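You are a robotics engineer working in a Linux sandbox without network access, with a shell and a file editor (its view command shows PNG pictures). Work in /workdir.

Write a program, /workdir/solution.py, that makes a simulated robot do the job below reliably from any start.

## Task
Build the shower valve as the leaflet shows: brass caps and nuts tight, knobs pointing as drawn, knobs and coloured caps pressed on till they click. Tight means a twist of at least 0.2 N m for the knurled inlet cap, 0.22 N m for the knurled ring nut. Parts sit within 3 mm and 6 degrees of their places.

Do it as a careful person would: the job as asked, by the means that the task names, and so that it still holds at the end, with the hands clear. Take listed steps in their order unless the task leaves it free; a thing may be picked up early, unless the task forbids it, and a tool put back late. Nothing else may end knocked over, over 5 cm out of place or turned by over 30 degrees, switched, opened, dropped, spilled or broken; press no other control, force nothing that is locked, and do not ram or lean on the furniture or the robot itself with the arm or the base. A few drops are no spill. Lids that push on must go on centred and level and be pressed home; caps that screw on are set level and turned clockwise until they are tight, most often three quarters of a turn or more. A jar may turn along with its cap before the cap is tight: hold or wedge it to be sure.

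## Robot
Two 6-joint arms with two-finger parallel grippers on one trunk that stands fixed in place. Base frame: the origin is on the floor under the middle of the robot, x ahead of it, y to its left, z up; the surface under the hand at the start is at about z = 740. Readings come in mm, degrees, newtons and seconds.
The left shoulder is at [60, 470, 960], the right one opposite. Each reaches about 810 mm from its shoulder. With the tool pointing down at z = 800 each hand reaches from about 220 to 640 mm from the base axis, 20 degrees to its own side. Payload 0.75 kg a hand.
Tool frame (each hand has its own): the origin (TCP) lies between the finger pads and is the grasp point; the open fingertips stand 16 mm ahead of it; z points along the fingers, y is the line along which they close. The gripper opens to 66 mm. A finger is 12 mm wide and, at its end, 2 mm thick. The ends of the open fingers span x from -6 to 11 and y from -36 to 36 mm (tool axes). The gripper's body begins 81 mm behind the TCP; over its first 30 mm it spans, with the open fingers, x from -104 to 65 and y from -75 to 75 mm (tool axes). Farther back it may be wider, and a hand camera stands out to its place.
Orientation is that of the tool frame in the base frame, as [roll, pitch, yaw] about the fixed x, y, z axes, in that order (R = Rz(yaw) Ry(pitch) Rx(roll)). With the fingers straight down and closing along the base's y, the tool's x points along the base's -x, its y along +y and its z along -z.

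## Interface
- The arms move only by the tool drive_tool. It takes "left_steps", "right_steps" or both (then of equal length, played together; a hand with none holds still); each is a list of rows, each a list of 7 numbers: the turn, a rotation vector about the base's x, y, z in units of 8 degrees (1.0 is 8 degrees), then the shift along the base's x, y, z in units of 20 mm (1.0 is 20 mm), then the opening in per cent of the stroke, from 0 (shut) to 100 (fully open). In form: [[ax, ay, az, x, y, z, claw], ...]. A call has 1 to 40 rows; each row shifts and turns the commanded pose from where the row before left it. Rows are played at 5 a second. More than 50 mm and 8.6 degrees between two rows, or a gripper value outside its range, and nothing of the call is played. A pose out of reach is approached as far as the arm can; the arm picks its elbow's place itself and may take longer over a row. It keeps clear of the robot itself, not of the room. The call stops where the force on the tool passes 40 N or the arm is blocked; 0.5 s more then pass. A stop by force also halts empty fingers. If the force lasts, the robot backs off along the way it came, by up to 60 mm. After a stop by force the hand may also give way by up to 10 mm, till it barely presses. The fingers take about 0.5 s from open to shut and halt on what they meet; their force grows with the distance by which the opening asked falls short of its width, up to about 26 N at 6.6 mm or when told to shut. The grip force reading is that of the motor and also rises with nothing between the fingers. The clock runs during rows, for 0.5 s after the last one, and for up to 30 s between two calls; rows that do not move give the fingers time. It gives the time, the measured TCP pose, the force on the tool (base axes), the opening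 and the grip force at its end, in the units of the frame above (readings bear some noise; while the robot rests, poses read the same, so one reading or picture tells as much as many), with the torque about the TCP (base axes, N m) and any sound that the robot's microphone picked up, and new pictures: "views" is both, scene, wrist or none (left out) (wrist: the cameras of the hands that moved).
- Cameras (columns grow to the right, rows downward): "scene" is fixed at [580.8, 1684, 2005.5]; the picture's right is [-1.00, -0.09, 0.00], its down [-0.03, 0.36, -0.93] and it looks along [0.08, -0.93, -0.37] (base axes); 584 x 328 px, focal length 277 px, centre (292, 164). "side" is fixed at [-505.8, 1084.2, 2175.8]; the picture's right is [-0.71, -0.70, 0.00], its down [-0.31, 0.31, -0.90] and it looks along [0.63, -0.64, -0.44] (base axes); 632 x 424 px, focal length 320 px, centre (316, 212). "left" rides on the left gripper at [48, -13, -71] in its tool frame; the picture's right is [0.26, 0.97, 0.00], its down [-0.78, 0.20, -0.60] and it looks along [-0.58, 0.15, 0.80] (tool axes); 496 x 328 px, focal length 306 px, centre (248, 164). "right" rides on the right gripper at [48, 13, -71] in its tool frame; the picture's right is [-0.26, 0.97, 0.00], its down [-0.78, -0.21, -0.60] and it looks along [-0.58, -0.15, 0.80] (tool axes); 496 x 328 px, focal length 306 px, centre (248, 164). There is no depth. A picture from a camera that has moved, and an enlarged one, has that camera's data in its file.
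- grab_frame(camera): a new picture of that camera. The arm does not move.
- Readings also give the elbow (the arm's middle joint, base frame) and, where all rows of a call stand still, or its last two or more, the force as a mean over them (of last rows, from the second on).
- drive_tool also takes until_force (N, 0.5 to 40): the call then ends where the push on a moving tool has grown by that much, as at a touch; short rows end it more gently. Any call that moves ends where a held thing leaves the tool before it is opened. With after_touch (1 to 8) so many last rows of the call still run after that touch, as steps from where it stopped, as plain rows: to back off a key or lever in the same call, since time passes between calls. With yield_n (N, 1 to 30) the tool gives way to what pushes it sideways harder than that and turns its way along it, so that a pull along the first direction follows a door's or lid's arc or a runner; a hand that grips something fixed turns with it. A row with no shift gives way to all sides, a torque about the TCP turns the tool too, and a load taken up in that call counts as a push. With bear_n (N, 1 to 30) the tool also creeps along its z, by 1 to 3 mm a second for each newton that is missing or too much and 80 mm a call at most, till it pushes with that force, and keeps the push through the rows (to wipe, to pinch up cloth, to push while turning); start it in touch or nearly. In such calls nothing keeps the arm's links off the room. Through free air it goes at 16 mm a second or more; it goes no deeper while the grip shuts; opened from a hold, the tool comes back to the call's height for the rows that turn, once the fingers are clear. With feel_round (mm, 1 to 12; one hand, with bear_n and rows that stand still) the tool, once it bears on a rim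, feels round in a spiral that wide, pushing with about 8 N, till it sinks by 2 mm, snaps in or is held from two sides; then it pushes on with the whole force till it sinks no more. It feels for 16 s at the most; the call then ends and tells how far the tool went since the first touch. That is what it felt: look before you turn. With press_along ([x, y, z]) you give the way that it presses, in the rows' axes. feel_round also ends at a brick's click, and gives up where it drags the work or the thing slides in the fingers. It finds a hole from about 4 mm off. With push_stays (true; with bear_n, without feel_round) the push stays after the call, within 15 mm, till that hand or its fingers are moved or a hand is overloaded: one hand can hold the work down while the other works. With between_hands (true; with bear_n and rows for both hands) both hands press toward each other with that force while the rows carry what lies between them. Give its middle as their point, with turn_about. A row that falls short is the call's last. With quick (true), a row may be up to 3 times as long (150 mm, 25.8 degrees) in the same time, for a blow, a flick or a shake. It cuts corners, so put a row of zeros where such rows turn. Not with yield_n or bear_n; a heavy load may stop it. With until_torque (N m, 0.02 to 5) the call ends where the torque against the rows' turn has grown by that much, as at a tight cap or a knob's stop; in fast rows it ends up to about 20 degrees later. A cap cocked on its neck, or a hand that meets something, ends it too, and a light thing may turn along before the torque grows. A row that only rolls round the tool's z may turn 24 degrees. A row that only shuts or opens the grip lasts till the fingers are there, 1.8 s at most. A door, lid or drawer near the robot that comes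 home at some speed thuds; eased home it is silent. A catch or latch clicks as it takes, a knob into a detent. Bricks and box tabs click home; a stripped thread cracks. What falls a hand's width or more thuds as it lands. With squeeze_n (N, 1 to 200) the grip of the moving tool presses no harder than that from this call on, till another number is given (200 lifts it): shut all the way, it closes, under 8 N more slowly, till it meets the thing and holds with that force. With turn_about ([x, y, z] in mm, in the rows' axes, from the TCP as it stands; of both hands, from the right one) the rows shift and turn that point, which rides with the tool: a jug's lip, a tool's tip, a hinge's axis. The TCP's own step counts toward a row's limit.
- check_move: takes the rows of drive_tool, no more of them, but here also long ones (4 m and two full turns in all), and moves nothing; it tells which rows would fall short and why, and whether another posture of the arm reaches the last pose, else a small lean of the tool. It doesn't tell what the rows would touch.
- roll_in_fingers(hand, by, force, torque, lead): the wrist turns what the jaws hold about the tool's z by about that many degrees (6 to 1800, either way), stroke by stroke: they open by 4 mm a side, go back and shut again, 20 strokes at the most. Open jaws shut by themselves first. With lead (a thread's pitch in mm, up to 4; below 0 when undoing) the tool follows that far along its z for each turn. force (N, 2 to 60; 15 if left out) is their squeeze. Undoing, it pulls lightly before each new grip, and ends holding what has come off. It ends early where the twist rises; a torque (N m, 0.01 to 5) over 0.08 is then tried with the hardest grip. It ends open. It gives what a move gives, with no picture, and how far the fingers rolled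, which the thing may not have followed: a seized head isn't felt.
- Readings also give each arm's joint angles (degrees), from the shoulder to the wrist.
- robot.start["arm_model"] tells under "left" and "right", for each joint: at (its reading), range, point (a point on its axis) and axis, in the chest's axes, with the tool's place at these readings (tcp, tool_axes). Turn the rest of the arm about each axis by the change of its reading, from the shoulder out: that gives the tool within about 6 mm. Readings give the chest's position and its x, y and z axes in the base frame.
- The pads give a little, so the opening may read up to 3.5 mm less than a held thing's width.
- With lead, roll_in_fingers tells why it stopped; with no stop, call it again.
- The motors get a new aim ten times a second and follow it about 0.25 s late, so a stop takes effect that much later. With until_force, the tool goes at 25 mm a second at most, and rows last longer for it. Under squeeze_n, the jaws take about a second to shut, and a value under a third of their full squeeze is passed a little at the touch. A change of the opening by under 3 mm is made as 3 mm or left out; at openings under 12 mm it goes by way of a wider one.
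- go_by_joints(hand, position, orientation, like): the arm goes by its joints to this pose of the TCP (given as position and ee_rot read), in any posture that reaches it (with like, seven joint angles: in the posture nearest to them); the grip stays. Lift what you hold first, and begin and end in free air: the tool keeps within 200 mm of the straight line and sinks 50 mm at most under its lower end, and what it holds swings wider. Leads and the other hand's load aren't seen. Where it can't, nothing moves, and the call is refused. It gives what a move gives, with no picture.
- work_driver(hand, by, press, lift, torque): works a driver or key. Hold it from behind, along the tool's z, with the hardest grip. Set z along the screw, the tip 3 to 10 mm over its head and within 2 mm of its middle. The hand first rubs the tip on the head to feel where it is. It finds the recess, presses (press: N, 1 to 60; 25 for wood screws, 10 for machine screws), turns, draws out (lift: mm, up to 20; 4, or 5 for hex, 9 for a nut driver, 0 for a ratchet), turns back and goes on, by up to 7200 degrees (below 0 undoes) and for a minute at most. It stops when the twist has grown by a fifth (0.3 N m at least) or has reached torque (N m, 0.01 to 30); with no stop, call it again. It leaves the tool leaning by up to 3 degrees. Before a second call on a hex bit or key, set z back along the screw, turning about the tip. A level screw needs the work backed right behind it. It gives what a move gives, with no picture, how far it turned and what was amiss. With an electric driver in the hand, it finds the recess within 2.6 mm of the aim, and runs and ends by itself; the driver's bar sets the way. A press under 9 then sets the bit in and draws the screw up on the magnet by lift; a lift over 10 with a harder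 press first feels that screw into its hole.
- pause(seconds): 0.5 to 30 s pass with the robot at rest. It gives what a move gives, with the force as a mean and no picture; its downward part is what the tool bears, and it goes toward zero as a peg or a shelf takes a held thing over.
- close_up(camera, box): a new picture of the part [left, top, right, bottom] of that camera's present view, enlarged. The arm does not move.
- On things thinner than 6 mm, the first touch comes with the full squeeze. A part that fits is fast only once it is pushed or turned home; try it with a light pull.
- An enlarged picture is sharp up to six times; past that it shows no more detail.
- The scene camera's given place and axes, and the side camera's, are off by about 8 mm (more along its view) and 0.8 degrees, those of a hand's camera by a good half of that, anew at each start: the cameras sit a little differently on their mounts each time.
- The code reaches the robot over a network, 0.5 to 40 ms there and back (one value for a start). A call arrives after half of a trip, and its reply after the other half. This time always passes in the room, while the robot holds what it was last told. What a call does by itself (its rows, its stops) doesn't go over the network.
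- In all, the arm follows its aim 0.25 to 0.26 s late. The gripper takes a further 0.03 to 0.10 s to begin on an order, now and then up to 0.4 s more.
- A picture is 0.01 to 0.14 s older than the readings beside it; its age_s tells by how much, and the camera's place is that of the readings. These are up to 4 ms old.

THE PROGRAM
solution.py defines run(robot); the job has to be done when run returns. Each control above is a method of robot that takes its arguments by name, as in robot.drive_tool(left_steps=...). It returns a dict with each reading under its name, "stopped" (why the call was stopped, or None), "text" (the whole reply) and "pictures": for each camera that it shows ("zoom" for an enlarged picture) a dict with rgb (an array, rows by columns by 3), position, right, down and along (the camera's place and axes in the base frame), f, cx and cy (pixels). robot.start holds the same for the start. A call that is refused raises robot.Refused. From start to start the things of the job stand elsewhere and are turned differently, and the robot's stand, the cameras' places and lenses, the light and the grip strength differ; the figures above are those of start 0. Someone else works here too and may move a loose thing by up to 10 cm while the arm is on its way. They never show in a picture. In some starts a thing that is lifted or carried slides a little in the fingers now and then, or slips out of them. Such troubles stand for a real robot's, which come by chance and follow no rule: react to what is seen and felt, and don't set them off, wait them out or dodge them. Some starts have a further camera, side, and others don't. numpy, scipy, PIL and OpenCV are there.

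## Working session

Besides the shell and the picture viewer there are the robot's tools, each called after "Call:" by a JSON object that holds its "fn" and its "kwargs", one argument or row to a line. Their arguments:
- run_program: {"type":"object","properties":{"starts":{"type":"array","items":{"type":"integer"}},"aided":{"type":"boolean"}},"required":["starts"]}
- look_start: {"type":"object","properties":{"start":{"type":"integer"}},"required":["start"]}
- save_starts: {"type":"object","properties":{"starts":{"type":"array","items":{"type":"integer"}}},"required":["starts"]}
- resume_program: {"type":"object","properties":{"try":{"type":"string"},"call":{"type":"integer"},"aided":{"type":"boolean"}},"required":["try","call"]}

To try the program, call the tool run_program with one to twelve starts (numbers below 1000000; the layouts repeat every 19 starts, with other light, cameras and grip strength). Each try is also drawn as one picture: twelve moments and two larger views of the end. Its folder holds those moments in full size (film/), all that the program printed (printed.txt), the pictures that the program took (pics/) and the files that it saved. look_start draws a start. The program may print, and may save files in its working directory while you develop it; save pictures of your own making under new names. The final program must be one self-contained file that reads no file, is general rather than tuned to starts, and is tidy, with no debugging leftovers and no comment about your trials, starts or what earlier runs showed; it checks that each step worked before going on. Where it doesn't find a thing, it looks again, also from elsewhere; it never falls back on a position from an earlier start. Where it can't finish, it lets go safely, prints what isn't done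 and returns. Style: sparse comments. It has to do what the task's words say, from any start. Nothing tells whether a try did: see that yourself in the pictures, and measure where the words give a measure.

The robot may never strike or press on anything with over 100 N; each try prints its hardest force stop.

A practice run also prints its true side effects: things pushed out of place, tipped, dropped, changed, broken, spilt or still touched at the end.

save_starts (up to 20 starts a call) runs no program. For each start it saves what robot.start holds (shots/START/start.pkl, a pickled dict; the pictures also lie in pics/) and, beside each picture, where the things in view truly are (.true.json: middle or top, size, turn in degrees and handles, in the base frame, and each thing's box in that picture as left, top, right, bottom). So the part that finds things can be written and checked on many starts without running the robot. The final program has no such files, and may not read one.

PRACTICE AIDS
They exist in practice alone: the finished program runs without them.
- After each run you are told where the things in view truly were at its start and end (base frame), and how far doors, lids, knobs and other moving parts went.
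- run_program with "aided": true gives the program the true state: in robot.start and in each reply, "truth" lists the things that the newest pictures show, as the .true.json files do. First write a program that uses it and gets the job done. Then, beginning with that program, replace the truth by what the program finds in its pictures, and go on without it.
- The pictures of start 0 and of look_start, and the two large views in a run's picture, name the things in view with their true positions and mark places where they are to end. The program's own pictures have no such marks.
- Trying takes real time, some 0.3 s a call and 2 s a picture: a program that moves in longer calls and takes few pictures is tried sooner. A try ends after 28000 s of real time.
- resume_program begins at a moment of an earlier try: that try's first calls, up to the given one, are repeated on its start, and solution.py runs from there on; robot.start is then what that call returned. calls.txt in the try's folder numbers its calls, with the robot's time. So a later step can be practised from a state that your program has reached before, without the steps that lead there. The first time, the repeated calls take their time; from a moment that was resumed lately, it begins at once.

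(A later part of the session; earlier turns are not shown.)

```bash
cd /workdir; sed -n 1010,1490p solution.py
```

```text
    for operation, size in operations:
        image = cv2.morphologyEx(image, operation, cv2.getStructuringElement(cv2.MORPH_ELLIPSE, (size // 6 * 2 + 1,) * 2))
    return image[30:-30, 30:-30]


def open_table(places, maps, boards, body):
    """Where on the map there is bare table or a board, or only a small thing on them."""
    wood, P = maps[0, WOOD], np.c_[places, np.full(len(places), TABLE + 4)]
    ground = (wood > 0.3).ravel()
    for board in boards:
        ground |= board.shape.distance(apply(inv(board.T), P)) < 0
    ground = morph(np.uint8(ground.reshape(wood.shape)), (cv2.MORPH_OPEN, 12), (cv2.MORPH_CLOSE, 80))
    return ground * (body.shape.distance(apply(inv(body.T), P)) > 2).reshape(wood.shape)


def peaks(places, scores, least, apart, n):
    found = []
    for i in np.argsort(-scores):
        if scores[i] < least or len(found) == n:
            break
        if all(norm(places[i] - places[j]) > apart for j in found):
            found.append(i)
    return found


def blobs(material, reach, places, maps, table):
    """Where a small patch of some material shows."""
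    layers = maps[:, material] + maps[:, GREEN] * (material == WHITE)
    layers = [m - morph(m, (cv2.MORPH_CLOSE, 20), (cv2.MORPH_OPEN, 54 if material == WHITE else 66)) for m in layers]
    spots = np.max([cv2.GaussianBlur(m, (0, 0), 0.2 * reach) for m in layers], axis=0)
    spots = spots * table * cv2.GaussianBlur(np.float32(table), (0, 0), 5) ** 2
    tops = spots >= cv2.dilate(spots, np.ones((5, 5), np.uint8))
    return places[peaks(places, (spots * tops).ravel(), 0.1, max(reach, 14), 12)]


def outlines(kind, views, box, places, table):
    """Where the outline of a shiny part shows: poses, best first."""
    found = []
    for x, y in grid((box[0] + 45, box[1] + 30, box[2] + 45, box[3] + 30), 90):
        seen = best_views(views, np.array([x, y, BOARD + 20]), 50, 4)
        yaws, z = (np.arange(0, 180, 6) * DEG, BOARD + 7) if kind is PLATE else ([0], BOARD - 1)
        if seen:
            found.append(sweep(kind.shape, seen, (x - 45, x + 44, y - 45, y + 44),
                               7 if kind is PLATE else 3, yaws, z, 5 if kind is PLATE else 3))
    poses, scores = (np.concatenate(column) for column in zip(*found))
    i, j = np.clip((poses[:, :2, 3] - places[0]) / 3, 0, np.array(table.shape[::-1]) - 1).astype(int).T
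    return poses[peaks(poses[:, :2, 3], scores * table[j, i], 1, 25, 3 if kind is PLATE else 8)]


def likelihood(kind, T):
    """Parts mostly stand upright, and seldom on their heads."""
    return 0.85 if T[2, 2] < -0.3 and kind is not SLEEVE else 0.9 + 0.1 * abs(T[2, 2])


def recognise(kind, views, near, floor, tilts, others=(), guesses=3):
    """The best pose of a part that rests about where a pose has its origin."""
    if kind is PLATE:
        T = hunt(kind.shape, views, near, variances((5, 5, 3), (2, 2, 3)), np.geomspace(4, 0.6, 12))[0]
        return max((T, T @ spun(np.pi)), key=lambda U: evidence(kind, views, U)[0])
    shape, place, rough = kind.plain, near[:3, 3], []
    shifts = np.c_[np.random.default_rng(0).normal(size=(90, 3)) * (5, 5, 2.5), np.zeros((90, 3))]
    for R in attitudes([tilt for tilt in tilts if tilt <= 90 or kind is not SLEEVE]):
        T = pose(np.r_[place[:2], 0] - R @ kind.heart, R)
        wide = 2 if kind is SLEEVE and R[2, 2] < 0.99 else 1
        poses = nudged(raised(T, floor - lowest(shape, T)), wide * shifts, np.zeros(3))
        scores = merit([Sight(shape, view, poses[0], 70, others) for view in views], poses, 2.5)
        rough.append((scores.max() * likelihood(kind, T), poses[scores.argmax()]))
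    rough.sort(key=lambda r: -r[0])
    if rough[0][0] < 0:
        return rough[0][1]
    picks = []
    for _, T in rough:
        if len(picks) < guesses and all(angle(T[:3, 2], U[:3, 2]) > 28 * DEG for U in picks):
            picks.append(T)
    picks = [hunt(shape, views, T, variances(2.5, 10), np.geomspace(2.5, 0.6, 9), others, 110)[0] for T in picks]
    T = max(picks, key=lambda T: evidence(kind, views, T, others, shape)[0])
    return best_spin(kind.shape, views, T) if kind.keyed else T


def evidence(kind, views, T, others=(), shape=None):
    """The merit of a loose part's pose, and its share of the most that it could be."""
    sights = [Sight(shape or kind.loose, view, T, 400, others) for view in views]
    score = merit(sights, T[None], 0.6)[0] * likelihood(kind, T)
    return score, score / np.mean([sight.area * (kind is not SLEEVE) + 5 * sight.length + 1 for sight in sights])


def find_key(kind, views, T, others, known=0):
    """Turns a cartridge about its axis till its key covers the red in the views; also gives the red area.

    known: the weight of the present turn, as such an area."""
    key = Shape(boxes=kind.shape.boxes, lines=kind.shape.lines, spacing=0.4)

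    def red_area(U):
        total = 0
        for view in views:
            eye = view.pose()[:3, 3]
            P, _, areas = key.skin(apply(inv(U), eye))
            P = apply(U, P)
            for shape, V in [(kind.plain, U), *others]:
                areas = areas * ~shape.hidden(apply(inv(V), P), apply(inv(V), eye), 0.02)
            total += areas @ sample(view.redness(), view.project(P)[None])[0]
        return total

    if not known:
        T = max((T @ spun(a * DEG) for a in range(0, 360, 6)), key=red_area)
    spins = np.arange(-12, 12.1, 0.5) * DEG
    areas = np.array([red_area(T @ spun(a)) for a in spins])
    area = areas.max()
    if area < 3:
        return T, 0
    return T @ spun(np.average(spins, weights=np.maximum(areas - 0.75 * area, 0)) * area / (area + known)), area


def examine(kind, views, near, floor, others):
    """A loose part's exact pose from close views, and the share of the evidence that it has."""
    T = recognise(kind, views, near if kind is PLATE else near @ pose(kind.heart), floor, ANYHOW, others, 4)
    T = align(kind.shape, views, T, (1, 0.7, 0.5), T, variances(2, 3), others)[0]
    if kind is SLEEVE and T[2, 2] < 0:
        T = T @ pose(2 * kind.shape.middle, DOWN)
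    share = evidence(kind, views, T, others)[1]
    if T[2, 2] > 0.85:
        U = flat(T @ pose(kind.height * Z)) @ pose(-kind.height * Z)
        U = locate(kind.shape, views, U, variances(1.5, (0.05, 0.05, 2)), others, 1.5)[0]
        level = evidence(kind, views, U, others)[1]
        if level > share - 0.035:
            return U, level
    return T, share


def overlap(a, b):
    """How deep two parts reach into each other."""
    return -min(p.shape.distance(apply(inv(p.T) @ q.T, np.vstack([q.shape.points[::5], q.shape.middle]))).min()
                for p, q in ((a, b), (b, a)))


def choose(guesses, kinds):
    """Shares the places out among the wanted kinds so that the sum of the merits is greatest."""
    groups = []
    for score, part in sorted(guesses, key=lambda g: -g[0]):
        group = next((g for g in groups if overlap(part, g[0][1]) > 5), None)
        if group is None:
            groups.append(group := [])
        group.append((score, part))
    if not groups:
        return []
    best = [[next((g for g in group if g[1].kind is kind), (0, None)) for group in groups] for kind in kinds]
    pairs = zip(*linear_sum_assignment([[-score for score, _ in row] for row in best]))
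    chosen = sorted((best[i][j] for i, j in pairs if best[i][j][1]), key=lambda g: -g[0])
    for i, (_, part) in enumerate(chosen):
        if any(overlap(part, other) > 5 for _, other in chosen[:i]):
            return choose([g for g in guesses if g[1] is not part], kinds)
    return [part for _, part in chosen]


# ------------------------------------------------------------- calibration


class Mark:
    """A flat-standing thing of known shape (the body or a board) that the arms are calibrated on."""

    def __init__(self, shape, T, doubt=(40, 40, 8 * DEG)):
        self.shape, self.doubt = shape, np.array(doubt)
        self.first = np.array([T[0, 3], T[1, 3], heading(T[:, 0])])
        self.T = T


class Calibration:
    """Finds joint offsets, camera mounts, shoulder places and the marks' places together."""

    DOUBT = np.r_[[2.5 * DEG] * 6, [0.3 * DEG] * 3, [5.0] * 3, [0.5 * DEG] * 3, [3.0] * 3, [0.25 * DEG] * 3]

    def __init__(self, arms):
        self.arms, self.marks, self.sightings = arms, [], []
        self.doubt = np.tile(self.DOUBT, 2)
        self.x = np.zeros(len(self.doubt))
        self.cover = np.eye(len(self.x))

    def add(self, mark):
        self.marks.append(mark)
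        self.doubt, self.x = np.r_[self.doubt, mark.doubt], np.r_[self.x, 0, 0, 0]
        self.cover = np.pad(self.cover, (0, 3)) + np.diag(np.r_[np.zeros(len(self.cover)), 1, 1, 1])
        self.use(self.x)
        return mark

    def use(self, x):
        x = x * self.doubt
        for arm, v in zip(self.arms, x[:42].reshape(2, 21)):
            arm.offset, arm.droop = v[:6], np.array([0, v[6], v[7], 0, v[8], 0])
            arm.mount = nudge(arm.given_mount, v[9:15])
            arm.shoulder = nudge(arm.given_shoulder, v[15:])
        for mark, v in zip(self.marks, x[42:].reshape(-1, 3)):
            v = mark.first + v
            mark.T = pose((v[0], v[1], TABLE), axis_turn(2, v[2]))

    @staticmethod
    def seen(arm, q, mark):
        """Where a mark should be in the camera's frame; without a mark, the fingers."""
        return inv(arm.mount) if mark is None else inv(arm.tool(q) @ arm.mount) @ mark.T

    def slopes(self, arm, q, mark, camera):
        """The mark's pose as a camera would have it, and how that varies with the unknowns."""
        T = camera @ self.seen(arm, q, mark)
        first = 21 * self.arms.index(arm)
        which = list(range(first, first + 21))
        if mark is not None:
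            which += [42 + 3 * self.marks.index(mark) + k for k in range(3)]
        J = np.zeros((6, len(self.x)))
        for k in which:
            self.use(self.x + 1e-3 * (np.arange(len(self.x)) == k))
            J[:, k] = 1e3 * gap(camera @ self.seen(arm, q, mark), T)
        self.use(self.x)
        return T, J

    def solve(self):
        for _ in range(5):
            H, g = np.eye(len(self.x)), -self.x
            for arm, q, mark, camera, T, info, J in self.sightings:
                r = gap(T, camera @ self.seen(arm, q, mark))
                J = np.pad(J, ((0, 0), (0, len(g) - J.shape[1])))
                weighed = J.T @ info / (1 + r @ info @ r / 16)
                H, g = H + weighed @ J, g + weighed @ r
            self.cover = np.linalg.inv(H)
            self.x = self.x + self.cover @ g
            self.use(self.x)

    def measure(self, view, mark, shape, slack=0.4, others=()):
        """Fits a mark in a view and learns from it; tells whether it was there."""
        camera = view.pose()
        guess, J = self.slopes(view.arm, view.q, mark, camera)
        cover = J @ self.cover @ J.T + variances(slack, slack / 3)
        T, doubt = guess, np.sqrt(np.trace(cover[:3, :3]))
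        if doubt > 3:
            blurs = np.geomspace(min(doubt, 10), 1.0, 15)
            T, _ = max((hunt(shape, [view], guess, k * cover, blurs, others, 240) for k in (0.6, 1.5)),
                       key=lambda found: found[1])
        T, info, met = align(shape, [view], T, (2.5, 2, 1.5, 1, 1, 0.7), T, 6 * cover, others)
        r = gap(T, guess)
        if met < 0.25 or r @ np.linalg.solve(cover, r) > 45:
            return False
        info = np.linalg.solve(np.eye(6) + info @ variances(0.25, 0.09), info)
        self.sightings.append((view.arm, view.q, mark, camera, T, (info + info.T) / 2, J))
        self.solve()
        return True

    def measure_fingers(self, views):
        """The fingers stay dark while all else changes; their outline places the camera."""
        last = views[-1]
        rgb = np.uint8(np.percentile([view.rgb for view in views], 70, axis=0))
        view = View({"rgb": rgb, "f": last.f, "cx": last.centre[0], "cy": last.centre[1]}, last.arm)
        view.cache["lab"] = np.dstack([np.clip(view.lab()[..., 0], 20, 45)] * 3)
        view.cache["clear"] = np.pad(np.ones(SIZE[::-1] - 4, np.uint8), 2)
        parts = ((0.08, 1), (0.15, 0.75), (0.08, 1)) * 2
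        lines = [(a + s * (b - a), a + t * (b - a))
                 for (a, b), (s, t) in zip(finger_edges(last.width).reshape(6, 2, 3), parts)]
        shape = Shape([(0, 0, 0, 0.5, 0, 1, CHROME)], lines=lines, spacing=0.8)
        return self.measure(view, None, shape)

    def learn(self, views, mark, slacks):
        """Fits views to a mark in ever finer rounds; tells how many of them showed it."""
        for slack in slacks:
            for view in views:
                self.sightings = [s for s in self.sightings if s[1] is not view.q or s[2] is not mark]
                self.measure(view, mark, mark.shape, slack)
        return sum(s[1] is view.q and s[2] is mark for s in self.sightings for view in views)


# --------------------------------------------------------------- the bench

MIDDLE = (260, 640, -240, 240)


class Bench:
    """What is known of the bench: the body, the boards and the loose parts."""

    def __init__(self, robot):
        self.robot = robot
        self.arms = [Arm(robot, "left"), Arm(robot, "right")]
        self.calibration = Calibration(self.arms)
        self.body, self.boards, self.parts = None, [], []
        self.busy, self.fitted = None, []

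    def other(self, arm):
        return self.arms[arm is self.arms[0]]

    def reaching(self, arm, place):
        """This arm, unless a place is far from it and nearer to the other."""
        return self.other(arm) if arm.distance(place) > max(640, self.other(arm).distance(place)) else arm

    def use(self, arm):
        """Clears the other arm out of the way."""
        other = self.other(arm)
        if self.busy is not arm and (self.busy is other or abs(other.tool()[1, 3]) < 380):
            other.park()
        self.busy = arm
        return arm

    def watch(self, arm):
        """Has the idle arm's camera look at the body from the side while this arm works on it."""
        other, centre = self.other(arm), apply(self.body.T, 60 * Z)
        for turn in (0, 15, -15, 30, -30, 45, -45):
            a = other.outward(centre) + other.side * turn * DEG
            way = np.array([np.cos(a), np.sin(a), 0])
            R = rot(a * Z) @ rot(-25 * DEG * Y) @ DOWN
            T = pose(centre - (300 + INLET * abs(way @ self.body.T[:3, 0])) * way + 150 * Z - R @ other.mount[:3, 3], R)
            if other.margin(T) > 3 * DEG:
                break
        if norm(gap(T, other.tool())[:3]) > 40:
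            other.claw = 100.0
            other.travel(T, self.overhead() + 15)
        self.busy = arm
        return other

    def things(self, without=None, boards=True):
        """The shapes and poses of all that stands on the table."""
        things = [self.body] + self.boards * boards + self.parts
        return [(thing.shape, thing.T) for thing in things if thing not in (None, without)]

    def front(self):
        """Where the boards begin: the table ends a little before, the leaflet stands behind them."""
        return np.mean([board.T[0, 3] for board in self.boards]) - 135

    def move(self, arm, T, load=None):
        """Travels to a pose, just high enough for the hand and its load to pass over all things."""
        points = np.vstack([finger_points(arm.width), finger_points(arm.claw * STROKE / 100), HOUSING])
        if load is not None:
            points = np.vstack([points, apply(load[1], load[0].points[::5])])
        self.use(arm)
        for floor in np.arange(BOARD + 45, 1000, 12):
            way = arm.route(T, floor)[6:36]
            if clearance(points, way, self.things()).min() > (28 if load else 20) and stand_room(way).min() > 14:
                break
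        arm.travel(T, floor)

    def follow_body(self, arm, doubt):
        """Finds the body again near where it should be."""
        for turn, pitch in ((0, 0), (50, 10), (-50, 10)):
            view = self.look(arm, apply(self.body.T, 40 * Z), 260, turn, pitch)
            cover = variances((doubt, doubt, 1), (0.2, 0.2, doubt / 2))
            T, met = locate(self.body.shape, [view], self.body.T, cover, reach=max(doubt, 2.5))
            T, met = locate(self.body.shape, [view], T, variances((2, 2, 1), (0.2, 0.2, 1)))
            if met > 0.3:
                return self.place_body(T)
            doubt *= 2
        self.place_body(self.find_body(arm, self.body.shape)[0])

    def place_body(self, T):
        self.body.T = raised(flat(T), TABLE - T[2, 3])

    def overhead(self):
        """A height for the TCP that is clear of all things."""
        return max(TABLE + self.body.shape.high[2] + 45, 872) if self.parts else 890

    def look(self, arm, point, distance, turn=0, pitch=0, roll=0, span=None):
        point = np.array(point, float)
        T = arm.viewpoint(point, distance, arm.side * turn, pitch, roll, self.overhead())
        arm.claw = 100.0
        self.use(arm).travel(T, self.overhead())
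        return arm.picture(point if span else None, span)

    def find_body(self, arm, shape):
        """Searches the middle of the bench for the body, then makes sure which end is which."""
        for x, y, pitch in ((430, 40, -10), (400, -120, -10), (450, 190, -10), (330, 0, -25)):
            view = self.look(arm, (x, arm.side * y, TABLE), 400, 0, pitch)
            poses, scores = sweep(shape, [view], MIDDLE, 10, np.arange(0, 360, 8) * DEG, TABLE, 8)
            rough = poses[scores.argmax()]
            view = self.look(arm, apply(rough, 30 * Z), 270, 0, 5)
            cover, blurs = variances((15, 15, 8), (2.5, 2.5, 5)), np.geomspace(10, 1, 15)
            fits = [hunt(shape, [view], rough @ spun(a), cover, blurs, n=300)[0] for a in (0, np.pi)]
            fits += [T @ spun(np.pi) for T in fits]
            fits = [align(shape, [view], T, (2, 1.5, 1), T, cover) for T in fits]
            T, _, met = max(fits, key=lambda f: merit([Sight(shape, view, f[0], 1500)], f[0][None], 1.5)[0])
            if met > 0.3:
                return T, view
        raise Trouble("the valve body was not found")

    def calibrate(self, arm):
        """Views of the body and of the arm's own board show how the arm really stands; gives the board's views."""
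        views, fingers = [], False
        whole = self.look(arm, (420, arm.side * 320, TABLE), 430, 20, -15)
        arm.cast = whole.cast()
        if self.body is None:
            T, view = self.find_body(arm, BODY_SHAPE)
            self.body = self.calibration.add(Mark(BODY_SHAPE, T))
            views.append(view)
        for shift in (0, 15, -15):
            for turn, pitch, roll, distance in ((-40, -15, 10, 230), (-80, 0, 0, 250), (10, -15, -10, 220),
                                                (50, 10, 10, 250), (90, 0, 0, 240)):
                views.append(self.look(arm, apply(self.body.T, 30 * Z), distance - shift, turn + shift, pitch, roll))
            fingers = fingers or self.calibration.measure_fingers([whole] + views)
            good = self.calibration.learn(views, self.body, (5, 2, 0.5))
            if fingers and good > 3:
                break
        if good < 3:
            raise Trouble(f"the {arm.hand} arm could not be calibrated")
        box = (300, 580, *sorted((arm.side * 130, arm.side * 520)))
        poses, scores = sweep(MAT_SHAPE, [whole], box, 7, np.arange(-12, 13, 2) * DEG, TABLE, 7, 200)
        board = self.calibration.add(Mark(MAT_SHAPE, poses[scores.argmax()], (8, 8, 2 * DEG)))
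        self.boards.append(board)
        survey = self.survey(arm)
        self.calibration.learn([whole] + survey, board, (2, 0.7, 0.5))
        self.calibration.learn(views, self.body, (0.5,))
        return survey

    def take_stock(self):
        """Calibrates both arms and then finds the parts in their views."""
        surveys = [self.calibrate(arm) for arm in self.arms]
        for arm in self.arms:
            self.parts += self.detect(surveys.pop(0), self.region(arm), self.missing(arm))

    def survey(self, arm):
        centre = self.boards[self.arms.index(arm)].T[:3, 3]
        return [self.look(arm, centre + (dx, arm.side * dy, 10), 290, turn, pitch) for dx, dy, turn, pitch in (
            (0, 0, 35, -15), (-130, 0, 50, -25), (-130, -140, 30, -10), (0, -150, 0, -20), (130, -140, -25, 0),
            (140, 0, 15, -10), (130, 140, -15, 0), (0, 150, -40, -10), (-130, 140, -30, -20))]

    def floor(self, place):
        """The height of what a part would rest on at a place."""
        P = np.r_[place[:2], TABLE]
        return BOARD if any((abs(apply(inv(board.T), P)[:2]) < (135, 125)).all() for board in self.boards) else TABLE

    def detect(self, views, box, kinds):
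        """Finds parts of these kinds in a box, apart from those that are known."""
        places, maps = material_maps(views, box, self.body)
        table = open_table(places, maps, self.boards, self.body)
        body, guesses = [(self.body.shape, self.body.T)], []
        for kind in dict.fromkeys(kinds):
            starts = list(outlines(kind, views, box, places, table)) if kind in (PLATE, SLEEVE) else []
            if kind is not PLATE:
                spots = blobs(DARK if kind is SLEEVE else kind.material, kind.width / 2, places, maps, table)
                starts += [pose((*spot, BOARD)) for spot in spots[:4 if kind is SLEEVE else None]]
            for T in starts:
                seen = best_views(views, T[:3, 3] + 15 * Z, min(kind.shape.radius, 70), 4)
                if seen:
                    T = recognise(kind, seen, T, self.floor(T[:3, 3]), RESTING, body, 2)
                    score, share = evidence(kind, seen, T, body)
                    part = Part(kind, T)
                    if share > 0.15 and all(overlap(part, other) < 5 for other in self.parts + [self.body]):
                        guesses.append((score, part))
        return choose(guesses, kinds)

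    def region(self, arm):
        """The box round an arm's board in which its parts may lie."""
        x, y = self.boards[self.arms.index(arm)].T[:2, 3]
        return (x - 190, x + 200, *sorted((y - arm.side * 250, y + arm.side * 220)))

    def share(self, arm):
        return INNER_STEPS if arm is self.arms[0] else TRIM_STEPS

    def missing(self, arm):
        """The kinds of an arm's parts that are neither fitted nor known to lie somewhere."""
        kinds = [step[0] for step in self.share(arm) if step not in self.fitted]
        for part in self.parts:
            if part.kind in kinds:
                kinds.remove(part.kind)
        return kinds

    def search_near(self, arm, place, reach=170):
        x, y = np.clip(place[:2], (self.front() + 20, -580), (self.front() + 260, 580))
        kinds, arm = self.missing(arm), self.reaching(arm, (x, y))
        views = [self.look(arm, (x + dx, y + arm.side * dy, BOARD), 320, turn, pitch) for dx, dy, turn, pitch in (
            (0, 0, 0, -15), (-70, -70, 45, -15), (70, -70, -30, 0), (70, 70, 30, 0), (-70, 70, -45, -15))]
        self.parts += self.detect(views, (x - reach, x + reach, y - reach, y + reach), kinds)

    def search_board(self, arm):
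        x0, x1, y0, y1 = self.region(arm)
        self.parts = [part for part in self.parts if part.kind not in dict(self.share(arm))
                      or not (x0 < part.T[0, 3] < x1 and y0 < part.T[1, 3] < y1)]
        self.parts += self.detect(self.survey(arm), (x0, x1, y0, y1), self.missing(arm))

    def inspect(self, arm, part):
        """Measures a part closely from several sides; tells whether it is there."""
        radius = part.shape.radius
        views = [self.look(arm, part.middle(), max(175, 2.6 * radius), turn, 3, span=2 * radius + 30)
                 for turn in ((-100, 10, 120) if part.kind in CARTRIDGES else (-35, 45))]
        others = self.things(part, False)
        T, share = examine(part.kind, views, part.T, lowest(part.shape, part.T), others)
        if part.kind in CARTRIDGES:
            T, area = find_key(part.kind, views, T, others)
            part.key_hidden = area < 8
        if share > 0.45:
            part.T = T
```

```bash
cd /workdir; sed -n 1490,1850p solution.py
```

```text
            part.T = T
        return share > 0.45

    def find(self, arm, kind):
        """A loose part of a kind, freshly measured; where it has gone, the search widens."""
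        for tries in range(8):
            part = min((p for p in self.parts if p.kind is kind), key=Part.awkwardness, default=None)
            if part is not None:
                if self.inspect(self.reaching(arm, part.middle()), part):
                    return part
                self.parts.remove(part)
            if part is not None and tries < 2:
                self.search_near(arm, part.middle())
            elif tries in (0, 1, 2, 6):
                self.search_board(arm)
            elif tries < 6:
                self.search_near(arm, self.body.T[:3, 3] - (tries - 3) * arm.side * 170 * Y, 210)
        raise Trouble(f"the {kind.name} was not found")


# ---------------------------------------------------------------- planning

PAD = 3.0
PLUMB_REACH, LEAN_REACH = 572, 640
SPINS = np.arange(0, 360, 15) * DEG
FOOTPRINT = np.vstack([stroke(a, b, 12)[:, :3] for a, b in frame(125, 45, 4)] + [(28, 54, 12), (48, 54, 12)])


def endwise(G):
    """Whether a hold closes along the part's axis."""
    return abs(G[2, 1]) > 0.7


def thickness(kind, G):
    return kind.height if endwise(G) else kind.width


def opening(kind, G=np.eye(4), room=14):
    return min(thickness(kind, G) + room, STROKE)


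def holds(kind, leans):
    """Tool poses in a part's frame that lean by these degrees, and what speaks against each."""
    found = []
    for lean in leans:
        R = rot(lean * DEG * Y) @ DOWN
        if lean == 0:
            found.append((pose((kind.tips + TIP) * Z - R @ (0 if kind.torque else PAD, 0, 0), R), 0))
            continue
        for depth, cost in ((6, 0), (3.5, 0.7), (2, 2)):
            grip = min(kind.tips + (6 if abs(lean) > 30 else depth), kind.height - 3)
            if kind in CARTRIDGES:
                grip = kind.tips + depth * max(-R[2, 2], 0) + 7.5 * abs(R[0, 2])
            found.append((pose(grip * Z - R @ (PAD, 0, TIP - depth), R), cost))
            if kind in CARTRIDGES and abs(lean) >= 70:
                found.append((pose(11 * Z - R @ (PAD, 0, TIP - depth), R), cost + 1))
    return found


def end_holds(kind):
    """Tool poses that take a lying part by its two ends."""
    turns = [np.transpose([side * Y, side * Z, X]) for side in (1, -1)]
    return [(pose(kind.shape.middle - R @ (PAD, 0, TIP - depth), R), cost)
            for R in turns for depth, cost in ((kind.width / 2 - 4, 0), (kind.width / 2 - 7, 1))]


def strain(distances, most=PLUMB_REACH):
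    """What speaks against working this far from the shoulder."""
    return (np.maximum(distances - 470, 0) / 55) ** 2 + np.maximum(distances - most, 0)


class Planner:
    """Chooses grasps and places on a bench."""

    def __init__(self, bench):
        self.bench, self.failed = bench, []

    def costs(self, arm, poses, width, things, rise=30):
        """What speaks against each tool pose; infinite where it is out of reach or touches."""
        poses = np.array(poses)
        slant = np.arccos(np.clip(-poses[:, 2, 2], -1, 1))
        behind = poses[:, 0, 3] - 150 * poses[:, 0, 2] > self.bench.front() + 330
        room = np.minimum(stand_room(poses), stand_room(poses @ pose(-25 * Z)))
        costs = np.where((slant < 58 * DEG) & ~behind & (room > 14), (slant / (30 * DEG)) ** 2, np.inf)
        costs += np.maximum(28 - room, 0) / 4
        for T in self.failed:
            costs += 6 * ((norm(poses[:, :3, 3] - T[:3, 3], axis=1) < 20) & (norm(poses[:, :3, :3] - T[:3, :3], axis=(1, 2)) < 0.6))
        for points, least, ample in ((HOUSING, 3, 12), (finger_points(width), 0.8, 5)):
            i = np.flatnonzero(costs < np.inf)
            room = clearance(points, poses[i], things)
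            costs[i] += np.where(room < least, np.inf, 2 * (np.maximum(ample - room, 0) / (ample - least)) ** 2)
        for i in np.flatnonzero(costs < np.inf):
            T = poses[i]
            margin = min(arm.margin(U) for U in (T, raised(T, rise), T @ pose(-25 * Z))) / DEG
            q = arm.joints(T)
            costs[i] += np.inf if margin < 2.5 else max(0, 12 - margin) ** 2 / 40 + 0.2 * (q[3] ** 2 + q[5] ** 2)
        return costs

    def picks(self, arm, part, choice):
        """The possible grasps of a part among some holds, best first: cost, hold and spin about the part's axis."""
        kind = part.kind
        spins = (0, np.pi) if kind is PLATE else SPINS
        if part.tilt() > 10 * DEG and kind is not PLATE:
            spins = spins + heading(part.T[2, :3])
        options = [(G, cost, a) for G, cost in choice for a in spins]
        local = np.array([spun(a) @ G for G, _, a in options])
        costs = self.costs(arm, part.T @ local, opening(kind, local[0]), self.bench.things(part))
        costs += [cost for _, cost, _ in options]
        for room in (14, 5 if kind in CARTRIDGES else 3):
            i = np.flatnonzero(costs < np.inf)
            fingers = finger_points(opening(kind, local[0], room))
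            costs[i[clearance(fingers, raised(local[i], 2 * TABLE), [(kind.shape, pose(2 * TABLE * Z))]) < 0.7]] = np.inf
        if kind in (TEMPERATURE, LEVER):
            costs += [3 * np.cos(a) ** 2 if abs(np.cos(a)) < 0.8 else np.inf for _, _, a in options]
        return sorted(((cost, G, a) for cost, (G, _, a) in zip(costs, options) if cost < np.inf), key=lambda p: p[0])

    def direct(self, arm, part, home):
        """The best grasp that takes a part straight to its place: cost, grasp and the part's goal."""
        kind, best, things = part.kind, (np.inf, None, None), self.bench.things(part)
        known = {}
        for cost, G, a in self.picks(arm, part, holds(kind, range(-25, 26, 5))):
            if cost > best[0]:
                break
            spins = [a] if kind.keyed else SPINS
            key = id(G), spins[0]
            if key not in known:
                poses = [raised(home, kind.start - kind.seat) @ spun(b) @ G for b in spins]
                known[key] = self.costs(arm, poses, opening(kind, G, 8), things, 70)
            k = known[key].argmin()
            cost += known[key][k] + (angle(G[:3, 2], -Z) / (15 * DEG)) ** 2
            best = min(best, (cost, spun(a) @ G, home @ spun(spins[k] - a)), key=lambda b: b[0])
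        return best

    def spots(self, arm, part, user):
        """A few free places, with what speaks against each: on the arm's board, or between the boards for the other."""
        bench = self.bench
        if user is arm:
            places = grid((-108, 108, -98, 98), 14)
            places = apply(bench.boards[bench.arms.index(arm)].T, np.c_[places, np.full(len(places), 8)])
        else:
            places = grid((bench.front(), bench.front() + 280, -210, 210), 14)
            places = np.c_[places, [bench.floor(place) for place in places]]
        others = np.vstack([apply(T, shape.points[::9]) for shape, T in bench.things(part, False)]
                           + [apply(board.T, board.shape.edges[:, :3]) for board in bench.boards if user is not arm])
        room = norm(places[:, None, :2] - others[:, :2], axis=2).min(1) - part.shape.radius
        costs = np.where(room > 10, 60 / (np.maximum(room, 0) + 5), np.inf)
        costs += strain(np.maximum(arm.distance(places), user.distance(places))) + strain(800 - arm.distance(places))
        costs += norm(places - part.middle(), axis=1) / 250
        chosen = []
        for i in np.argsort(costs):
            if costs[i] < np.inf and len(chosen) < 7 and all(norm(places[i] - p) > 45 for p, _ in chosen):
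                chosen.append((places[i], min(costs[i], 10 + costs[i] / 10)))
        return chosen

    def set_down(self, arm, part, G, lying, spots):
        """The best way to put a part down from a hold: cost and the tool's pose."""
        kind, things = part.kind, self.bench.things(part)
        spin = spun(heading(G[:, 2]) if endwise(G) else heading(G[:, 1]) - np.pi / 2)
        lean = np.arctan2(-(inv(spin) @ G)[0, 2], -G[2, 2])
        stable = min(15 * DEG, 0.45 * np.arctan2(kind.plain.points[kind.plain.points[:, 2] < 1, 0].max(initial=9),
                                                 kind.height / 2))
        tilts = [-np.copysign(np.pi / 2, lean)] if lying else {-np.clip(lean, -t, t) for t in (0, stable / 2, stable)}
        options = []
        for tilt in tilts:
            for place, cost in spots:
                for yaw in SPINS[::2] + arm.outward(place):
                    R = rot(yaw * Z) @ rot(tilt * Y)
                    T = pose(place - R @ kind.shape.middle, R)
                    T = raised(T, place[2] - lowest(kind.plain if kind is not PLATE else kind.shape, T))
                    options.append((cost + (0 if lying else 2 * (tilt / stable) ** 2), T))
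        if not options:
            return np.inf, None
        placed = np.array([T for _, T in options])
        G = inv(spin) @ G
        costs = self.costs(arm, placed @ G, opening(kind, G), things) + [cost for cost, _ in options]
        if lying:
            up = -np.sign(tilts[0])
            nexts = [holds(kind, [up * 50])[1][0], holds(kind, [up * 40])[1][0] @ pose((2 * PAD, 0, 0)) @ spun(np.pi)]
            nexts += [holds(kind, [up * 40])[1][0], holds(kind, [up * 50])[1][0] @ pose((2 * PAD, 0, 0)) @ spun(np.pi)]
            costs += np.minimum(np.min([self.costs(arm, placed @ N, opening(kind), things) for N in nexts], axis=0), 30)
        return costs.min(), placed[costs.argmin()] @ G

    def restand(self, arm, part, user):
        """A grasp and a place to set the part down: upright if that can be done, else lying."""
        kind, spots = part.kind, self.spots(arm, part, user)
        sides = self.picks(arm, part, holds(kind, range(-140, 141, 5) if part.tilt() > 10 * DEG else range(-45, 46, 5)))
        ends = self.picks(arm, part, end_holds(kind)) if part.tilt() > 45 * DEG and kind.height < 50 else []
        best = (np.inf, None, None)
        for detour, picks in ((0, sides), (20, sides), (24, ends)):
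            known = {}
            for cost, G, a in picks:
                lean = angle(G[:3, 2], -Z) / DEG
                if cost + detour + 2 < best[0] and len(known) < 14 and (40 < lean < 140 if detour else lean < 70):
                    if id(G) not in known:
                        known[id(G)] = self.set_down(arm, part, G, detour > 0, spots)
                    more, T = known[id(G)]
                    best = min(best, (cost + detour + more, spun(a) @ G, T), key=lambda b: b[0])
        if best[0] == np.inf:
            raise Trouble(f"no way was found to grasp the {kind.name}")
        return best[1:]

    def put_back(self, arm, part, G):
        """Where to set down a part that is held already."""
        spots = self.spots(arm, part, arm)
        for lying in (False, True):
            cost, T = self.set_down(arm, part, G, lying, spots)
            if cost < np.inf:
                return T @ inv(G)
        place = spots[0][0] if spots else part.middle()
        return pose(place, rot(arm.outward(place) * Z) @ DOWN) @ inv(G)

    def effort(self, poses, step, turning):
        """For body poses, what speaks against putting a step's part on, or against turning it."""
        arms, P = self.bench.arms, poses[:, :3, 3] + step[1] * poses[:, :3, 0]
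        if turning:
            return strain(np.min([arm.distance(P) for arm in arms], axis=0))
        return strain(arms[step in TRIM_STEPS].distance(P), LEAN_REACH)

    def outlook(self, poses, step, turning):
        """The effort of the work at hand, and with less weight that of the work to come."""
        costs = self.effort(poses, step, turning)
        for later in STEPS[STEPS.index(step):]:
            weight = 0.3 if (later in TRIM_STEPS) == (step in TRIM_STEPS) else 0.05
            for turning in (False, True)[:2 if later[0].torque else 1]:
                costs += weight * np.minimum(self.effort(poses, later, turning), 16)
        return costs

    def shift(self, step, turning):
        """The best way to slide the body into reach: arm, grasp and the body's new pose; or None."""
        bench, here = self.bench, self.bench.body.T
        d = np.array([(x, y, 0, 0, 0, a * DEG) for x, y in grid((-240, 72, -240, 240), 12) for a in range(-96, 97, 6)])
        poses = nudged(here, d, here[:3, 3])
        costs = self.outlook(poses, step, turning) + norm(d[:, :2], axis=1) / 100 + (d[:, 5] / (45 * DEG)) ** 2
        ahead = poses[:, 0, 3] - bench.front()
        ends, sides = np.abs(poses[:, 0, 0]), np.abs(poses[:, 0, 1])
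        fine = (ahead > 125 * ends + 45 * sides - 55) & (ahead > INLET * ends - 15) & (ahead > 25)
        order = np.argsort(costs)
        order = order[(fine & (costs < self.outlook(here[None], step, turning) - 2))[order]]
        things = bench.things(bench.body)
        lifted = [(shape, raised(T, 30)) for shape, T in things]
        start = clearance(FOOTPRINT + 30 * Z, here[None], lifted)[0]
        for t in (1, 0.5, 0.83, 0.67, 0.33, 0.17):
            if len(order):
                room = clearance(FOOTPRINT + 30 * Z, nudged(here, t * d[order], here[:3, 3]), lifted)
                order = order[room > min(start - 2 + 20 * t, 12)]
        grips = []
        for arm in bench.arms:
            options = [(pose((x, 0, 21) - R @ (PAD, 0, TIP - 5), R), (x / 20) ** 2)
                       for x in (0, -12, 12, -25, -40, 60, -60) for a in (0, np.pi) for lean in range(-40, 41, 5)
                       for R in [rot(a * Z) @ rot(lean * DEG * Y) @ DOWN]]
            found = self.costs(arm, [here @ G for G, _ in options], STROKE, bench.things()) + [c for _, c in options]
            grips += [(cost, arm, G) for cost, (G, _) in zip(found, options) if cost < np.inf]
        best = (np.inf, None)
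        for cost, arm, G in sorted(grips, key=lambda g: g[0])[:24]:
            wrists = poses[order] @ G @ (0, 0, -HAND, 1)
            for i in order[arm.distance(wrists) < PLUMB_REACH + 10][:200]:
                if cost + costs[i] >= best[0]:
                    break
                way = nudged(here, np.outer((1, 0.67, 0.33, 0), d[i]), here[:3, 3]) @ G
                rolls = np.array([arm.joints(T)[5] for T in way])
                if np.ptp(rolls) < 2.5 and abs(rolls[0]) < 155 * DEG and min(map(arm.margin, way)) > 3 * DEG:
                    if self.costs(arm, way, STROKE, things).max() < np.inf:
                        best = (cost + costs[i], (arm, G, poses[i]))
        return best[1]


# ----------------------------------------------------------------- the job

PITCH = 1.5


def between_pads(held, kind):
    """Shut pads centre a part and lay its axis in their plane."""
    if endwise(inv(held)):
        return pose((0, -apply(held, kind.shape.middle)[1], 0)) @ held
    axis = held[:3, 2]
    point = apply(held, (kind.tips + 3) * Z)
    R = swing(axis, axis * (1, 0, 1)) @ held[:3, :3]
    if kind is PLATE:
        R = swing(R[:, 1], np.sign(R[1, 1]) * Y) @ R
    return pose(point * (1, 0, 1) - R[:, 2] * (kind.tips + 3), R)


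class Job:
    def __init__(self, robot):
        self.bench = Bench(robot)
        self.planner = Planner(self.bench)
        self.carried, self.held, self.brought = None, None, None

    def slide_body(self, step, turning=False):
        """Slides the body over the table till the arm that works next reaches it with ease."""
        bench, body = self.bench, self.bench.body
        for _ in range(4):
            effort = self.planner.outlook(body.T[None], step, turning)[0]
            plan = self.planner.shift(step, turning) if effort > 7 else None
            if plan is None:
                break
            arm, grasp, goal = plan
            arm.claw = 100.0
            bench.move(arm, raised(body.T @ grasp, 30))
            arm.line(raised(body.T @ grasp, 22))
            arm.settle(raised(body.T @ grasp, 22), 1.5, 2)
            arm.line(body.T @ grasp, 6)
            if abs(arm.grip(0) - 51) < 5:
                held = inv(arm.tool()) @ body.T
                arm.drag(goal @ inv(held))
                arm.relax()
                bench.place_body(arm.tool() @ held if arm.reply["stopped"] else goal)
            arm.grip(STROKE)
            arm.line(raised(arm.tool(), 45), 10)
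            bench.follow_body(arm, 6)

    def pick(self, arm, part, grasp):
        bench, kind = self.bench, part.kind
        depth = TIP - apply(inv(grasp), part.shape.points)[:, 2].min()
        before = part.T @ grasp @ pose(-(depth + 12) * Z)
        arm.claw = 100 * opening(kind, grasp) / STROKE
        bench.move(arm, before)
        view, others = arm.picture(part.middle(), 2 * part.shape.radius + 25), bench.things(part, False)
        cover = variances((1.5, 1.5, 0.5), (1, 1, 2 if kind.keyed else 0.01))
        T = locate(part.shape, [view], part.T, cover, others)[0]
        share = evidence(kind, [view], T, others)[1]
        if share < 0.3:
            raise Trouble(f"the {kind.name} is no longer where it was")
        part.T = T
        arm.line(T @ grasp @ pose(-5 * Z), 8)
        arm.settle(T @ grasp @ pose(-5 * Z), 1.2, 2)
        arm.line(T @ grasp, 4)
        arm.settle(T @ grasp, 0.8, 3)
        if abs(gap(T @ grasp, arm.tool())[2]) > 1.6:
            arm.line(T @ grasp, 4)
        width = arm.grip(0)
        held = inv(arm.tool()) @ T
        if not -5.5 < width - thickness(kind, grasp) < 3 or norm(gap(T @ grasp, arm.tool())[:3]) > 6:
            self.planner.failed.append(T @ grasp)
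            arm.grip(opening(kind, grasp))
            arm.line(before)
            raise Trouble(f"the grip on the {kind.name} failed")
        self.carried, self.held = part, between_pads(held, kind)
        bench.parts.remove(part)
        arm.line(raised(arm.tool(), 20), 8)

    def carry(self, arm, T):
        """Takes the held part to a pose and sees whether it has slid on the way."""
        part = self.carried
        self.bench.move(arm, T @ inv(self.held), (part.shape, self.held))
        middle = apply(arm.tool() @ self.held, part.shape.middle) - 10 * Z
        held = self.regard(arm, [arm.picture(middle, 2 * part.shape.radius + 50)], 30)
        if norm(gap(held, self.held)[:3]) > 3.5:
            self.held = held

    def regard(self, arm, views, room):
        """The held part's pose in the tool frame; it may have slid down between the pads by some mm."""
        kind, tool = self.carried.kind, arm.tool()
        hand, T = [(hand_shape(arm.width), tool)], tool @ self.held
        down = unit(tool[2, 1] * tool[:3, 1] - Z)
        options = [pose(d * down) @ T for d in np.arange(0, room, 2.0)]
        slid = max(options, key=lambda U: merit([Sight(kind.shape, v, U, 200, hand) for v in views], U[None], 1.3)[0])
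        axes = np.kron(np.eye(2), tool[:3, :3])
        cover = axes @ variances((1.5, 0.5, 2), (0.7, 4, 1.5 if kind.keyed else 0.01)) @ axes.T
        T, met = locate(kind.shape, views, T, cover, hand)
```

```bash
cd /workdir; sed -n 1850,2170p solution.py
```

```text
        T, met = locate(kind.shape, views, T, cover, hand)
        if norm(gap(slid, T)[:3]) > 3:
            U, better = locate(kind.shape, views, slid, cover, hand)
            T = U if better > 1.15 * met else T
        if kind in CARTRIDGES:
            T = find_key(kind, views, T, hand, 30)[0]
        return inv(tool) @ T

    def let_go(self, arm):
        part, top = self.carried, apply(self.held, self.carried.shape.points)[:, 2].min()
        arm.relax()
        part.T = arm.tool() @ self.held
        self.carried = None
        arm.grip(opening(part.kind, inv(self.held), 9))
        arm.line(arm.tool() @ pose(-(TIP - top + 10) * Z), 8)

    def set_down(self, arm, goal):
        part = self.carried
        goal = raised(goal, self.bench.floor(apply(goal, part.shape.middle)) - lowest(part.shape, goal))
        self.carry(arm, raised(goal, 28))
        arm.line(raised(goal, 4) @ inv(self.held), 6)
        for depth in (0.5, 2, 4):
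            arm.line(raised(goal, -depth) @ inv(self.held), 3, touching=True)
            if arm.force[2] > 4:
                break
        self.let_go(arm)
        part.astray = True
        self.bench.parts.append(part)

    def restand(self, user, part):
        """Sets a part down where and how an arm can grasp it better."""
        arm = self.bench.reaching(user, part.middle())
        grasp, T = self.planner.restand(arm, part, user)
        self.pick(arm, part, grasp)
        self.set_down(arm, T @ inv(grasp))

    def views(self, arm, point, span, others):
        """Enlarged views from the hand and from the side, both tied to the body as the hand sees it."""
        bench, body = self.bench, self.bench.body
        views = [a.picture(point, span) for a in (arm, bench.watch(arm))]
        others = others + [(hand_shape(arm.width), arm.tool())]
        seen, met = locate(body.shape, views[:1], body.T, variances((1.5, 1.5, 0.4), (0.15, 0.15, 0.5)), others)
        side, met2 = locate(body.shape, views[1:], seen, variances(1.5, 0.2), others)
        if max(met, met2) < 0.17:
            raise Trouble("the body is no longer where it was")
        views[1].fix = seen @ inv(side)
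        bench.place_body(seen)
        return views, seen

    def sight(self, arm, place):
        """Measures the held part and the body; gives the body's pose as the hand sees it."""
        kind, T = self.carried.kind, arm.tool() @ self.held
        mouth = apply(self.bench.body.T, place[:3, 3] + (kind.entry - kind.seat) * Z)
        span = 2 * kind.shape.radius + 45 + max(T[2, 3] - mouth[2] - 10, 0)
        views, seen = self.views(arm, (apply(T, kind.shape.middle) + mouth) / 2, span, [(kind.shape, T)])
        self.held = self.regard(arm, views, max(T[2, 3] - mouth[2] + 2, 4))
        return seen

    def wiggle(self, arm, T, down, side):
        """Bears down with a sideways force that goes round, so that a part slides off a chamfer."""
        turns = np.arange(12) * np.pi / 3
        forces = [side * np.array([np.cos(a), np.sin(a), 0]) - down * Z for a in turns] + [-down * Z]
        arm.drive([arm.joints(T)] * len(forces), touching=True, sliding=False, loads=[arm.bend(f) for f in forces])

    def insert(self, arm, home):
        """Lowers the held part from just over its mouth as far as it goes; tells whether it went in."""
        kind = self.carried.kind

        def tool(z, spin=0):
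            return raised(home, z - kind.seat) @ spun(spin * DEG) @ inv(self.held)

        def foot():
            F = inv(home) @ arm.tool() @ self.held
            return F[2, 3] + kind.seat

        for z in (4.5, 1.5):
            arm.line(tool(kind.entry + z))
        arm.line(tool(kind.entry - 3.5), 4, touching=True)
        if foot() > kind.entry - 2.8 and arm.force[2] < 4:
            arm.line(tool(kind.entry - 5), 4, touching=True)
        if foot() > kind.entry - 2.8:
            self.wiggle(arm, tool(kind.entry - 4), 10, 1.3)
        for force in (2, 2, 4, 7, 10, 13, 13, 13) if kind in (CHECK, THERMOSTAT, FLOW) else (2, 2, 2, 4, 6):
            z = foot()
            if z < kind.start + 0.7 or force > 2 and (z > kind.entry - 3 or z < kind.start + 1.7):
                break
            arm.push(tool(max(kind.start - 1.5, z - 10)), force)
        if kind in CARTRIDGES and kind.start + 2 < foot() < kind.start + 5:
            for spin in (5, -5, 12, -12):
                arm.push(tool(kind.start - 1.5, spin), 12)
                if foot() < kind.start + 2:
                    break
            arm.push(tool(kind.start - 1.5, 0.2 * spin), 12)
        if kind.start + 2.5 < foot() < kind.entry - 3:
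            self.wiggle(arm, tool(max(foot() - 4, kind.start)), 12, 2.5)
            for _ in range(3):
                if foot() > kind.start + 1.7:
                    arm.push(tool(max(kind.start - 1.5, foot() - 10)), 8)
        return foot() < min(kind.start + 2.5, kind.entry - 2.5)

    def put_on(self, arm, place):
        """Brings the held part to its place on the body, puts it in and lets go of it."""
        bench, part, kind = self.bench, self.carried, self.carried.kind
        points = bench.body.shape.points
        under = norm(points[:, :2] - place[:2, 3], axis=1) < norm(kind.shape.points[:, :2], axis=1).max() + 3
        hover = max(points[under, 2].max(), kind.entry) + 8
        seen = bench.body.T

        def over(z):
            return seen @ raised(place, z - kind.seat)

        bench.watch(arm)
        self.carry(arm, over(hover + 20))
        for attempt in range(8):
            height = hover if attempt % 4 == 0 else kind.entry + 8
            arm.line(over(height) @ inv(self.held), 6 if attempt else 10, touching=attempt > 0)
            if attempt % 2 == 0:
                seen = self.sight(arm, place)
            if abs(arm.width - kind.width) > 6 or apply(self.held, kind.shape.points)[:, 2].min() > TIP - 2:
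                raise Trouble(f"the {kind.name} has slid too far in the fingers")
            if height > kind.entry + 12:
                arm.line(over(hover - 3) @ inv(self.held))
                arm.line(over(kind.entry + 8) @ inv(self.held), 8)
            if self.insert(arm, seen @ place):
                self.let_go(arm)
                return part.T
        raise Trouble(f"the {kind.name} did not go in")

    def measure(self, arm, kind, T):
        """Where a part sits on the body, in the body's frame; None if it is not seen there."""
        body = self.bench.body
        views, seen = self.views(arm, apply(T, kind.shape.middle), 2 * kind.shape.radius + 45, [(kind.shape, T)])
        others = [(body.shape, seen), (hand_shape(arm.width), arm.tool())]
        cover = variances((0.7, 0.7, 3), (1.5, 1.5, 3 if kind.keyed else 0.01))
        U, met = locate(kind.shape, views, T, cover, others, 4)
        if kind in CARTRIDGES:
            U, area = find_key(kind, views, U, others, 4)
        F = inv(seen) @ U
        colour, edges = Sight(kind.shape, views[0], U, 400, others).score(U[None], 0.5)
        return F if met > 0.14 and colour + edges > 0.58 else None

    def press(self, arm, kind, F):
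        """Presses a part home with the fingertips; tells whether it took the full force and clicked."""
        body, (face, width) = self.bench.body, kind.press

        def tool(z):
            return arm.touching(apply(body.T, (F[0, 3], 0, z + face)))

        def foot():
            return apply(arm.tool(), TIPS)[2] - TABLE - face

        arm.travel(tool(F[2, 3] + kind.height - face + 9))
        arm.grip(width)
        arm.line(tool(F[2, 3] + 9), 6)
        arm.line(tool(F[2, 3] + 4))
        arm.settle(tool(F[2, 3] + 4), 1, 2)
        arm.line(tool(F[2, 3] + 1.5))
        for force in (2, 8, 13, 18, 22, 26, 30):
            arm.push(tool(max(kind.seat - 4, foot() - 4.5)), force)
            firm = bool(arm.reply["stopped"]) or arm.force[2] > 29
            if firm:
                break
        if foot() > kind.seat + 2:
            self.wiggle(arm, tool(foot() - 2), 18, 2.5)
        arm.relax()
        arm.line(raised(arm.tool(), 35), 8)
        arm.grip(opening(kind))
        return firm and (kind not in CLICKING or any(sound in arm.heard for sound in ("snap", "click")))

    def tighten(self, arm, enough):
        """Turns on in small steps till the torque is enough or the pads slip; gives the highest torque."""
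        peak = 0
        for step in range(14):
            arm.twist(3.5 * DEG, hold=1)
            torque = arm.steady_torque()
            peak = max(peak, torque)
            if peak > enough or peak > max(torque + 0.07, 0.17) or step > 3 and peak < 0.075:
                break
        return peak

    def screw(self, arm, kind, F):
        """Turns a cap or nut down stroke by stroke, and then tight; gives the highest torque."""
        def tool():
            z = max(F[2, 3] - PITCH * turned / (2 * np.pi), kind.seat)
            z += TIP + (min(kind.tips, 4.5) if snug else kind.tips)
            T = arm.plumb(apply(self.bench.body.T, (F[0, 3], 0, z)), (7 * len(peaks) - 155) * DEG)
            return T @ pose(-1.5 * snug * X)

        turned, peaks, snug = 0, [], F[2, 3] < kind.seat + 0.8
        arm.claw = 100 * (kind.width + 9) / STROKE
        self.bench.move(arm, raised(tool(), kind.height + 5))
        arm.line(raised(tool(), 3), 6)
        for _ in range(12):
            arm.line(tool(), 4)
            arm.settle(tool(), 0.8, 3)
            if abs(arm.grip(0) - kind.width) > 4:
                raise Trouble(f"the {kind.name} is not between the fingers")
            if not snug:
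                turned += arm.twist(275 * DEG, 4, until_torque=0.12)
            if snug or arm.reply["stopped"]:
                peaks.append(self.tighten(arm, kind.torque + 0.09))
                snug = peaks[-1] > 0.1
            arm.relax()
            arm.grip(kind.width + 9)
            if max(peaks, default=0) > kind.torque + 0.09 or len(peaks) > 3:
                break
            arm.twist(-150 * DEG - arm.q[5], pace=20 * DEG, quick=True)
        arm.line(raised(arm.tool(), kind.height + 7), 8)
        return max(peaks, default=0)

    def fetch(self, arm, step):
        """Takes a step's part, after setting it down better if need be; gives its place on the body."""
        bench, (kind, at) = self.bench, step
        for tries in range(6):
            part = bench.find(arm, kind)
            cost, grasp, goal = self.planner.direct(arm, part, bench.body.T @ pose((at, 0, kind.seat)))
            if cost < (np.inf if tries else 12) and not (part.key_hidden and tries < 3):
                self.pick(arm, part, grasp)
                return inv(bench.body.T) @ goal
            self.restand(arm, part)
        raise Trouble(f"the {kind.name} could not be stood up")

    def drive_home(self, arm, step, F):
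        """Screws or presses a part home that has been put on; gives where it then sits."""
        bench, (kind, at), torque = self.bench, step, 0
        if kind.torque:
            self.slide_body(step, True)
            arm = min(bench.arms, key=lambda a: a.distance(apply(bench.body.T, F[:3, 3])) - 25 * (a is arm))
        for tries in range(3):
            if kind.torque:
                torque = max(torque, self.screw(arm, kind, F))
                done = torque > kind.torque + (0.09, 0.06, 0.03)[tries]
            else:
                done = self.press(arm, kind, F) or tries == 2
            F = self.measure(arm, kind, bench.body.T @ pose((at, 0, kind.seat), F[:3, :3]))
            if F is None or done and sits(step, F, kind.seat + 1.5):
                break
        return F if done else None

    def build(self, step):
        """Does a step; after a mishap at the body it first looks whether the part is on it already."""
        bench, (kind, at) = self.bench, step
        arm, F = bench.arms[step in TRIM_STEPS], None
        if self.brought == step:
            T = bench.body.T @ pose((at, 0, kind.start))
            bench.look(arm, apply(T, kind.shape.middle), 150)
            F = self.measure(arm, kind, T)
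            if F is not None and not sits(step, F, kind.start + 3):
                bench.parts.append(Part(kind, bench.body.T @ F, True))
                F = None
        if F is None:
            self.slide_body(step)
            place = self.fetch(arm, step)
            self.brought, arm.heard = step, ""
            F = self.measure(arm, kind, self.put_on(arm, place))
        if F is None or not sits(step, F, kind.start + 3):
            raise Trouble(f"the {kind.name} does not sit right")
        if kind.torque or kind.press:
            F = self.drive_home(arm, step, F)
        if F is None or not sits(step, F, kind.seat + 1.8):
            raise Trouble(f"the {kind.name} is not home")
        bench.fitted.append(step)
        bench.body.shape = body_shape(bench.fitted)

    def recover(self):
        """After a mishap: empties the hand and lifts it clear."""
        bench, arm, part = self.bench, self.bench.busy, self.carried
        arm.relax()
        if part is not None and arm.width < 3:
            T = arm.tool() @ self.held
            bench.parts.append(Part(part.kind, raised(T, bench.floor(T[:3, 3]) - lowest(part.shape, T)), True))
            self.carried = part = None
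        if part is None:
            arm.grip(min(arm.width + 9, STROKE))
        if arm.tool()[2, 3] < bench.overhead() + 20:
            arm.line(raised(arm.tool(), bench.overhead() + 20 - arm.tool()[2, 3]), 8)
        if part is not None:
            self.set_down(arm, self.planner.put_back(arm, part, inv(self.held)))

    def complete(self, step, tries=9):
        for attempt in range(1, tries + 1):
            try:
                if attempt > 1:
                    self.recover()
                    self.bench.follow_body(self.bench.busy, 4)
                return self.build(step)
            except Exception as trouble:
                if attempt == tries:
                    raise

    def withdraw(self, after_mishap):
        """Leaves both hands empty and clear of the work."""
        moves = [self.recover] * 2 * after_mishap + [arm.park for arm in self.bench.arms]
        for move in moves:
            try:
                move()
            except Exception as trouble:
                print("While withdrawing:", trouble)


def sits(step, F, height):
    """Whether a part at F in the body's frame is on its place, no higher than this."""
    kind, at = step
    straight = angle(F[:3, 2], Z) < 5 * DEG and not (kind.keyed and abs(heading(F[:, 0])) > 5 * DEG)
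    return straight and norm(F[:2, 3] - (at, 0)) < 2.5 and F[2, 3] < height


def run(robot):
    job = Job(robot)
    try:
        job.bench.take_stock()
        for step in STEPS:
            job.complete(step)
    except Exception as trouble:
        print("Stopped:", trouble)
    undone = [step[0].name for step in STEPS if step not in job.bench.fitted]
    job.withdraw(bool(undone))
    print("Not done: " + ", ".join(undone) if undone else "The shower valve is built.")
```

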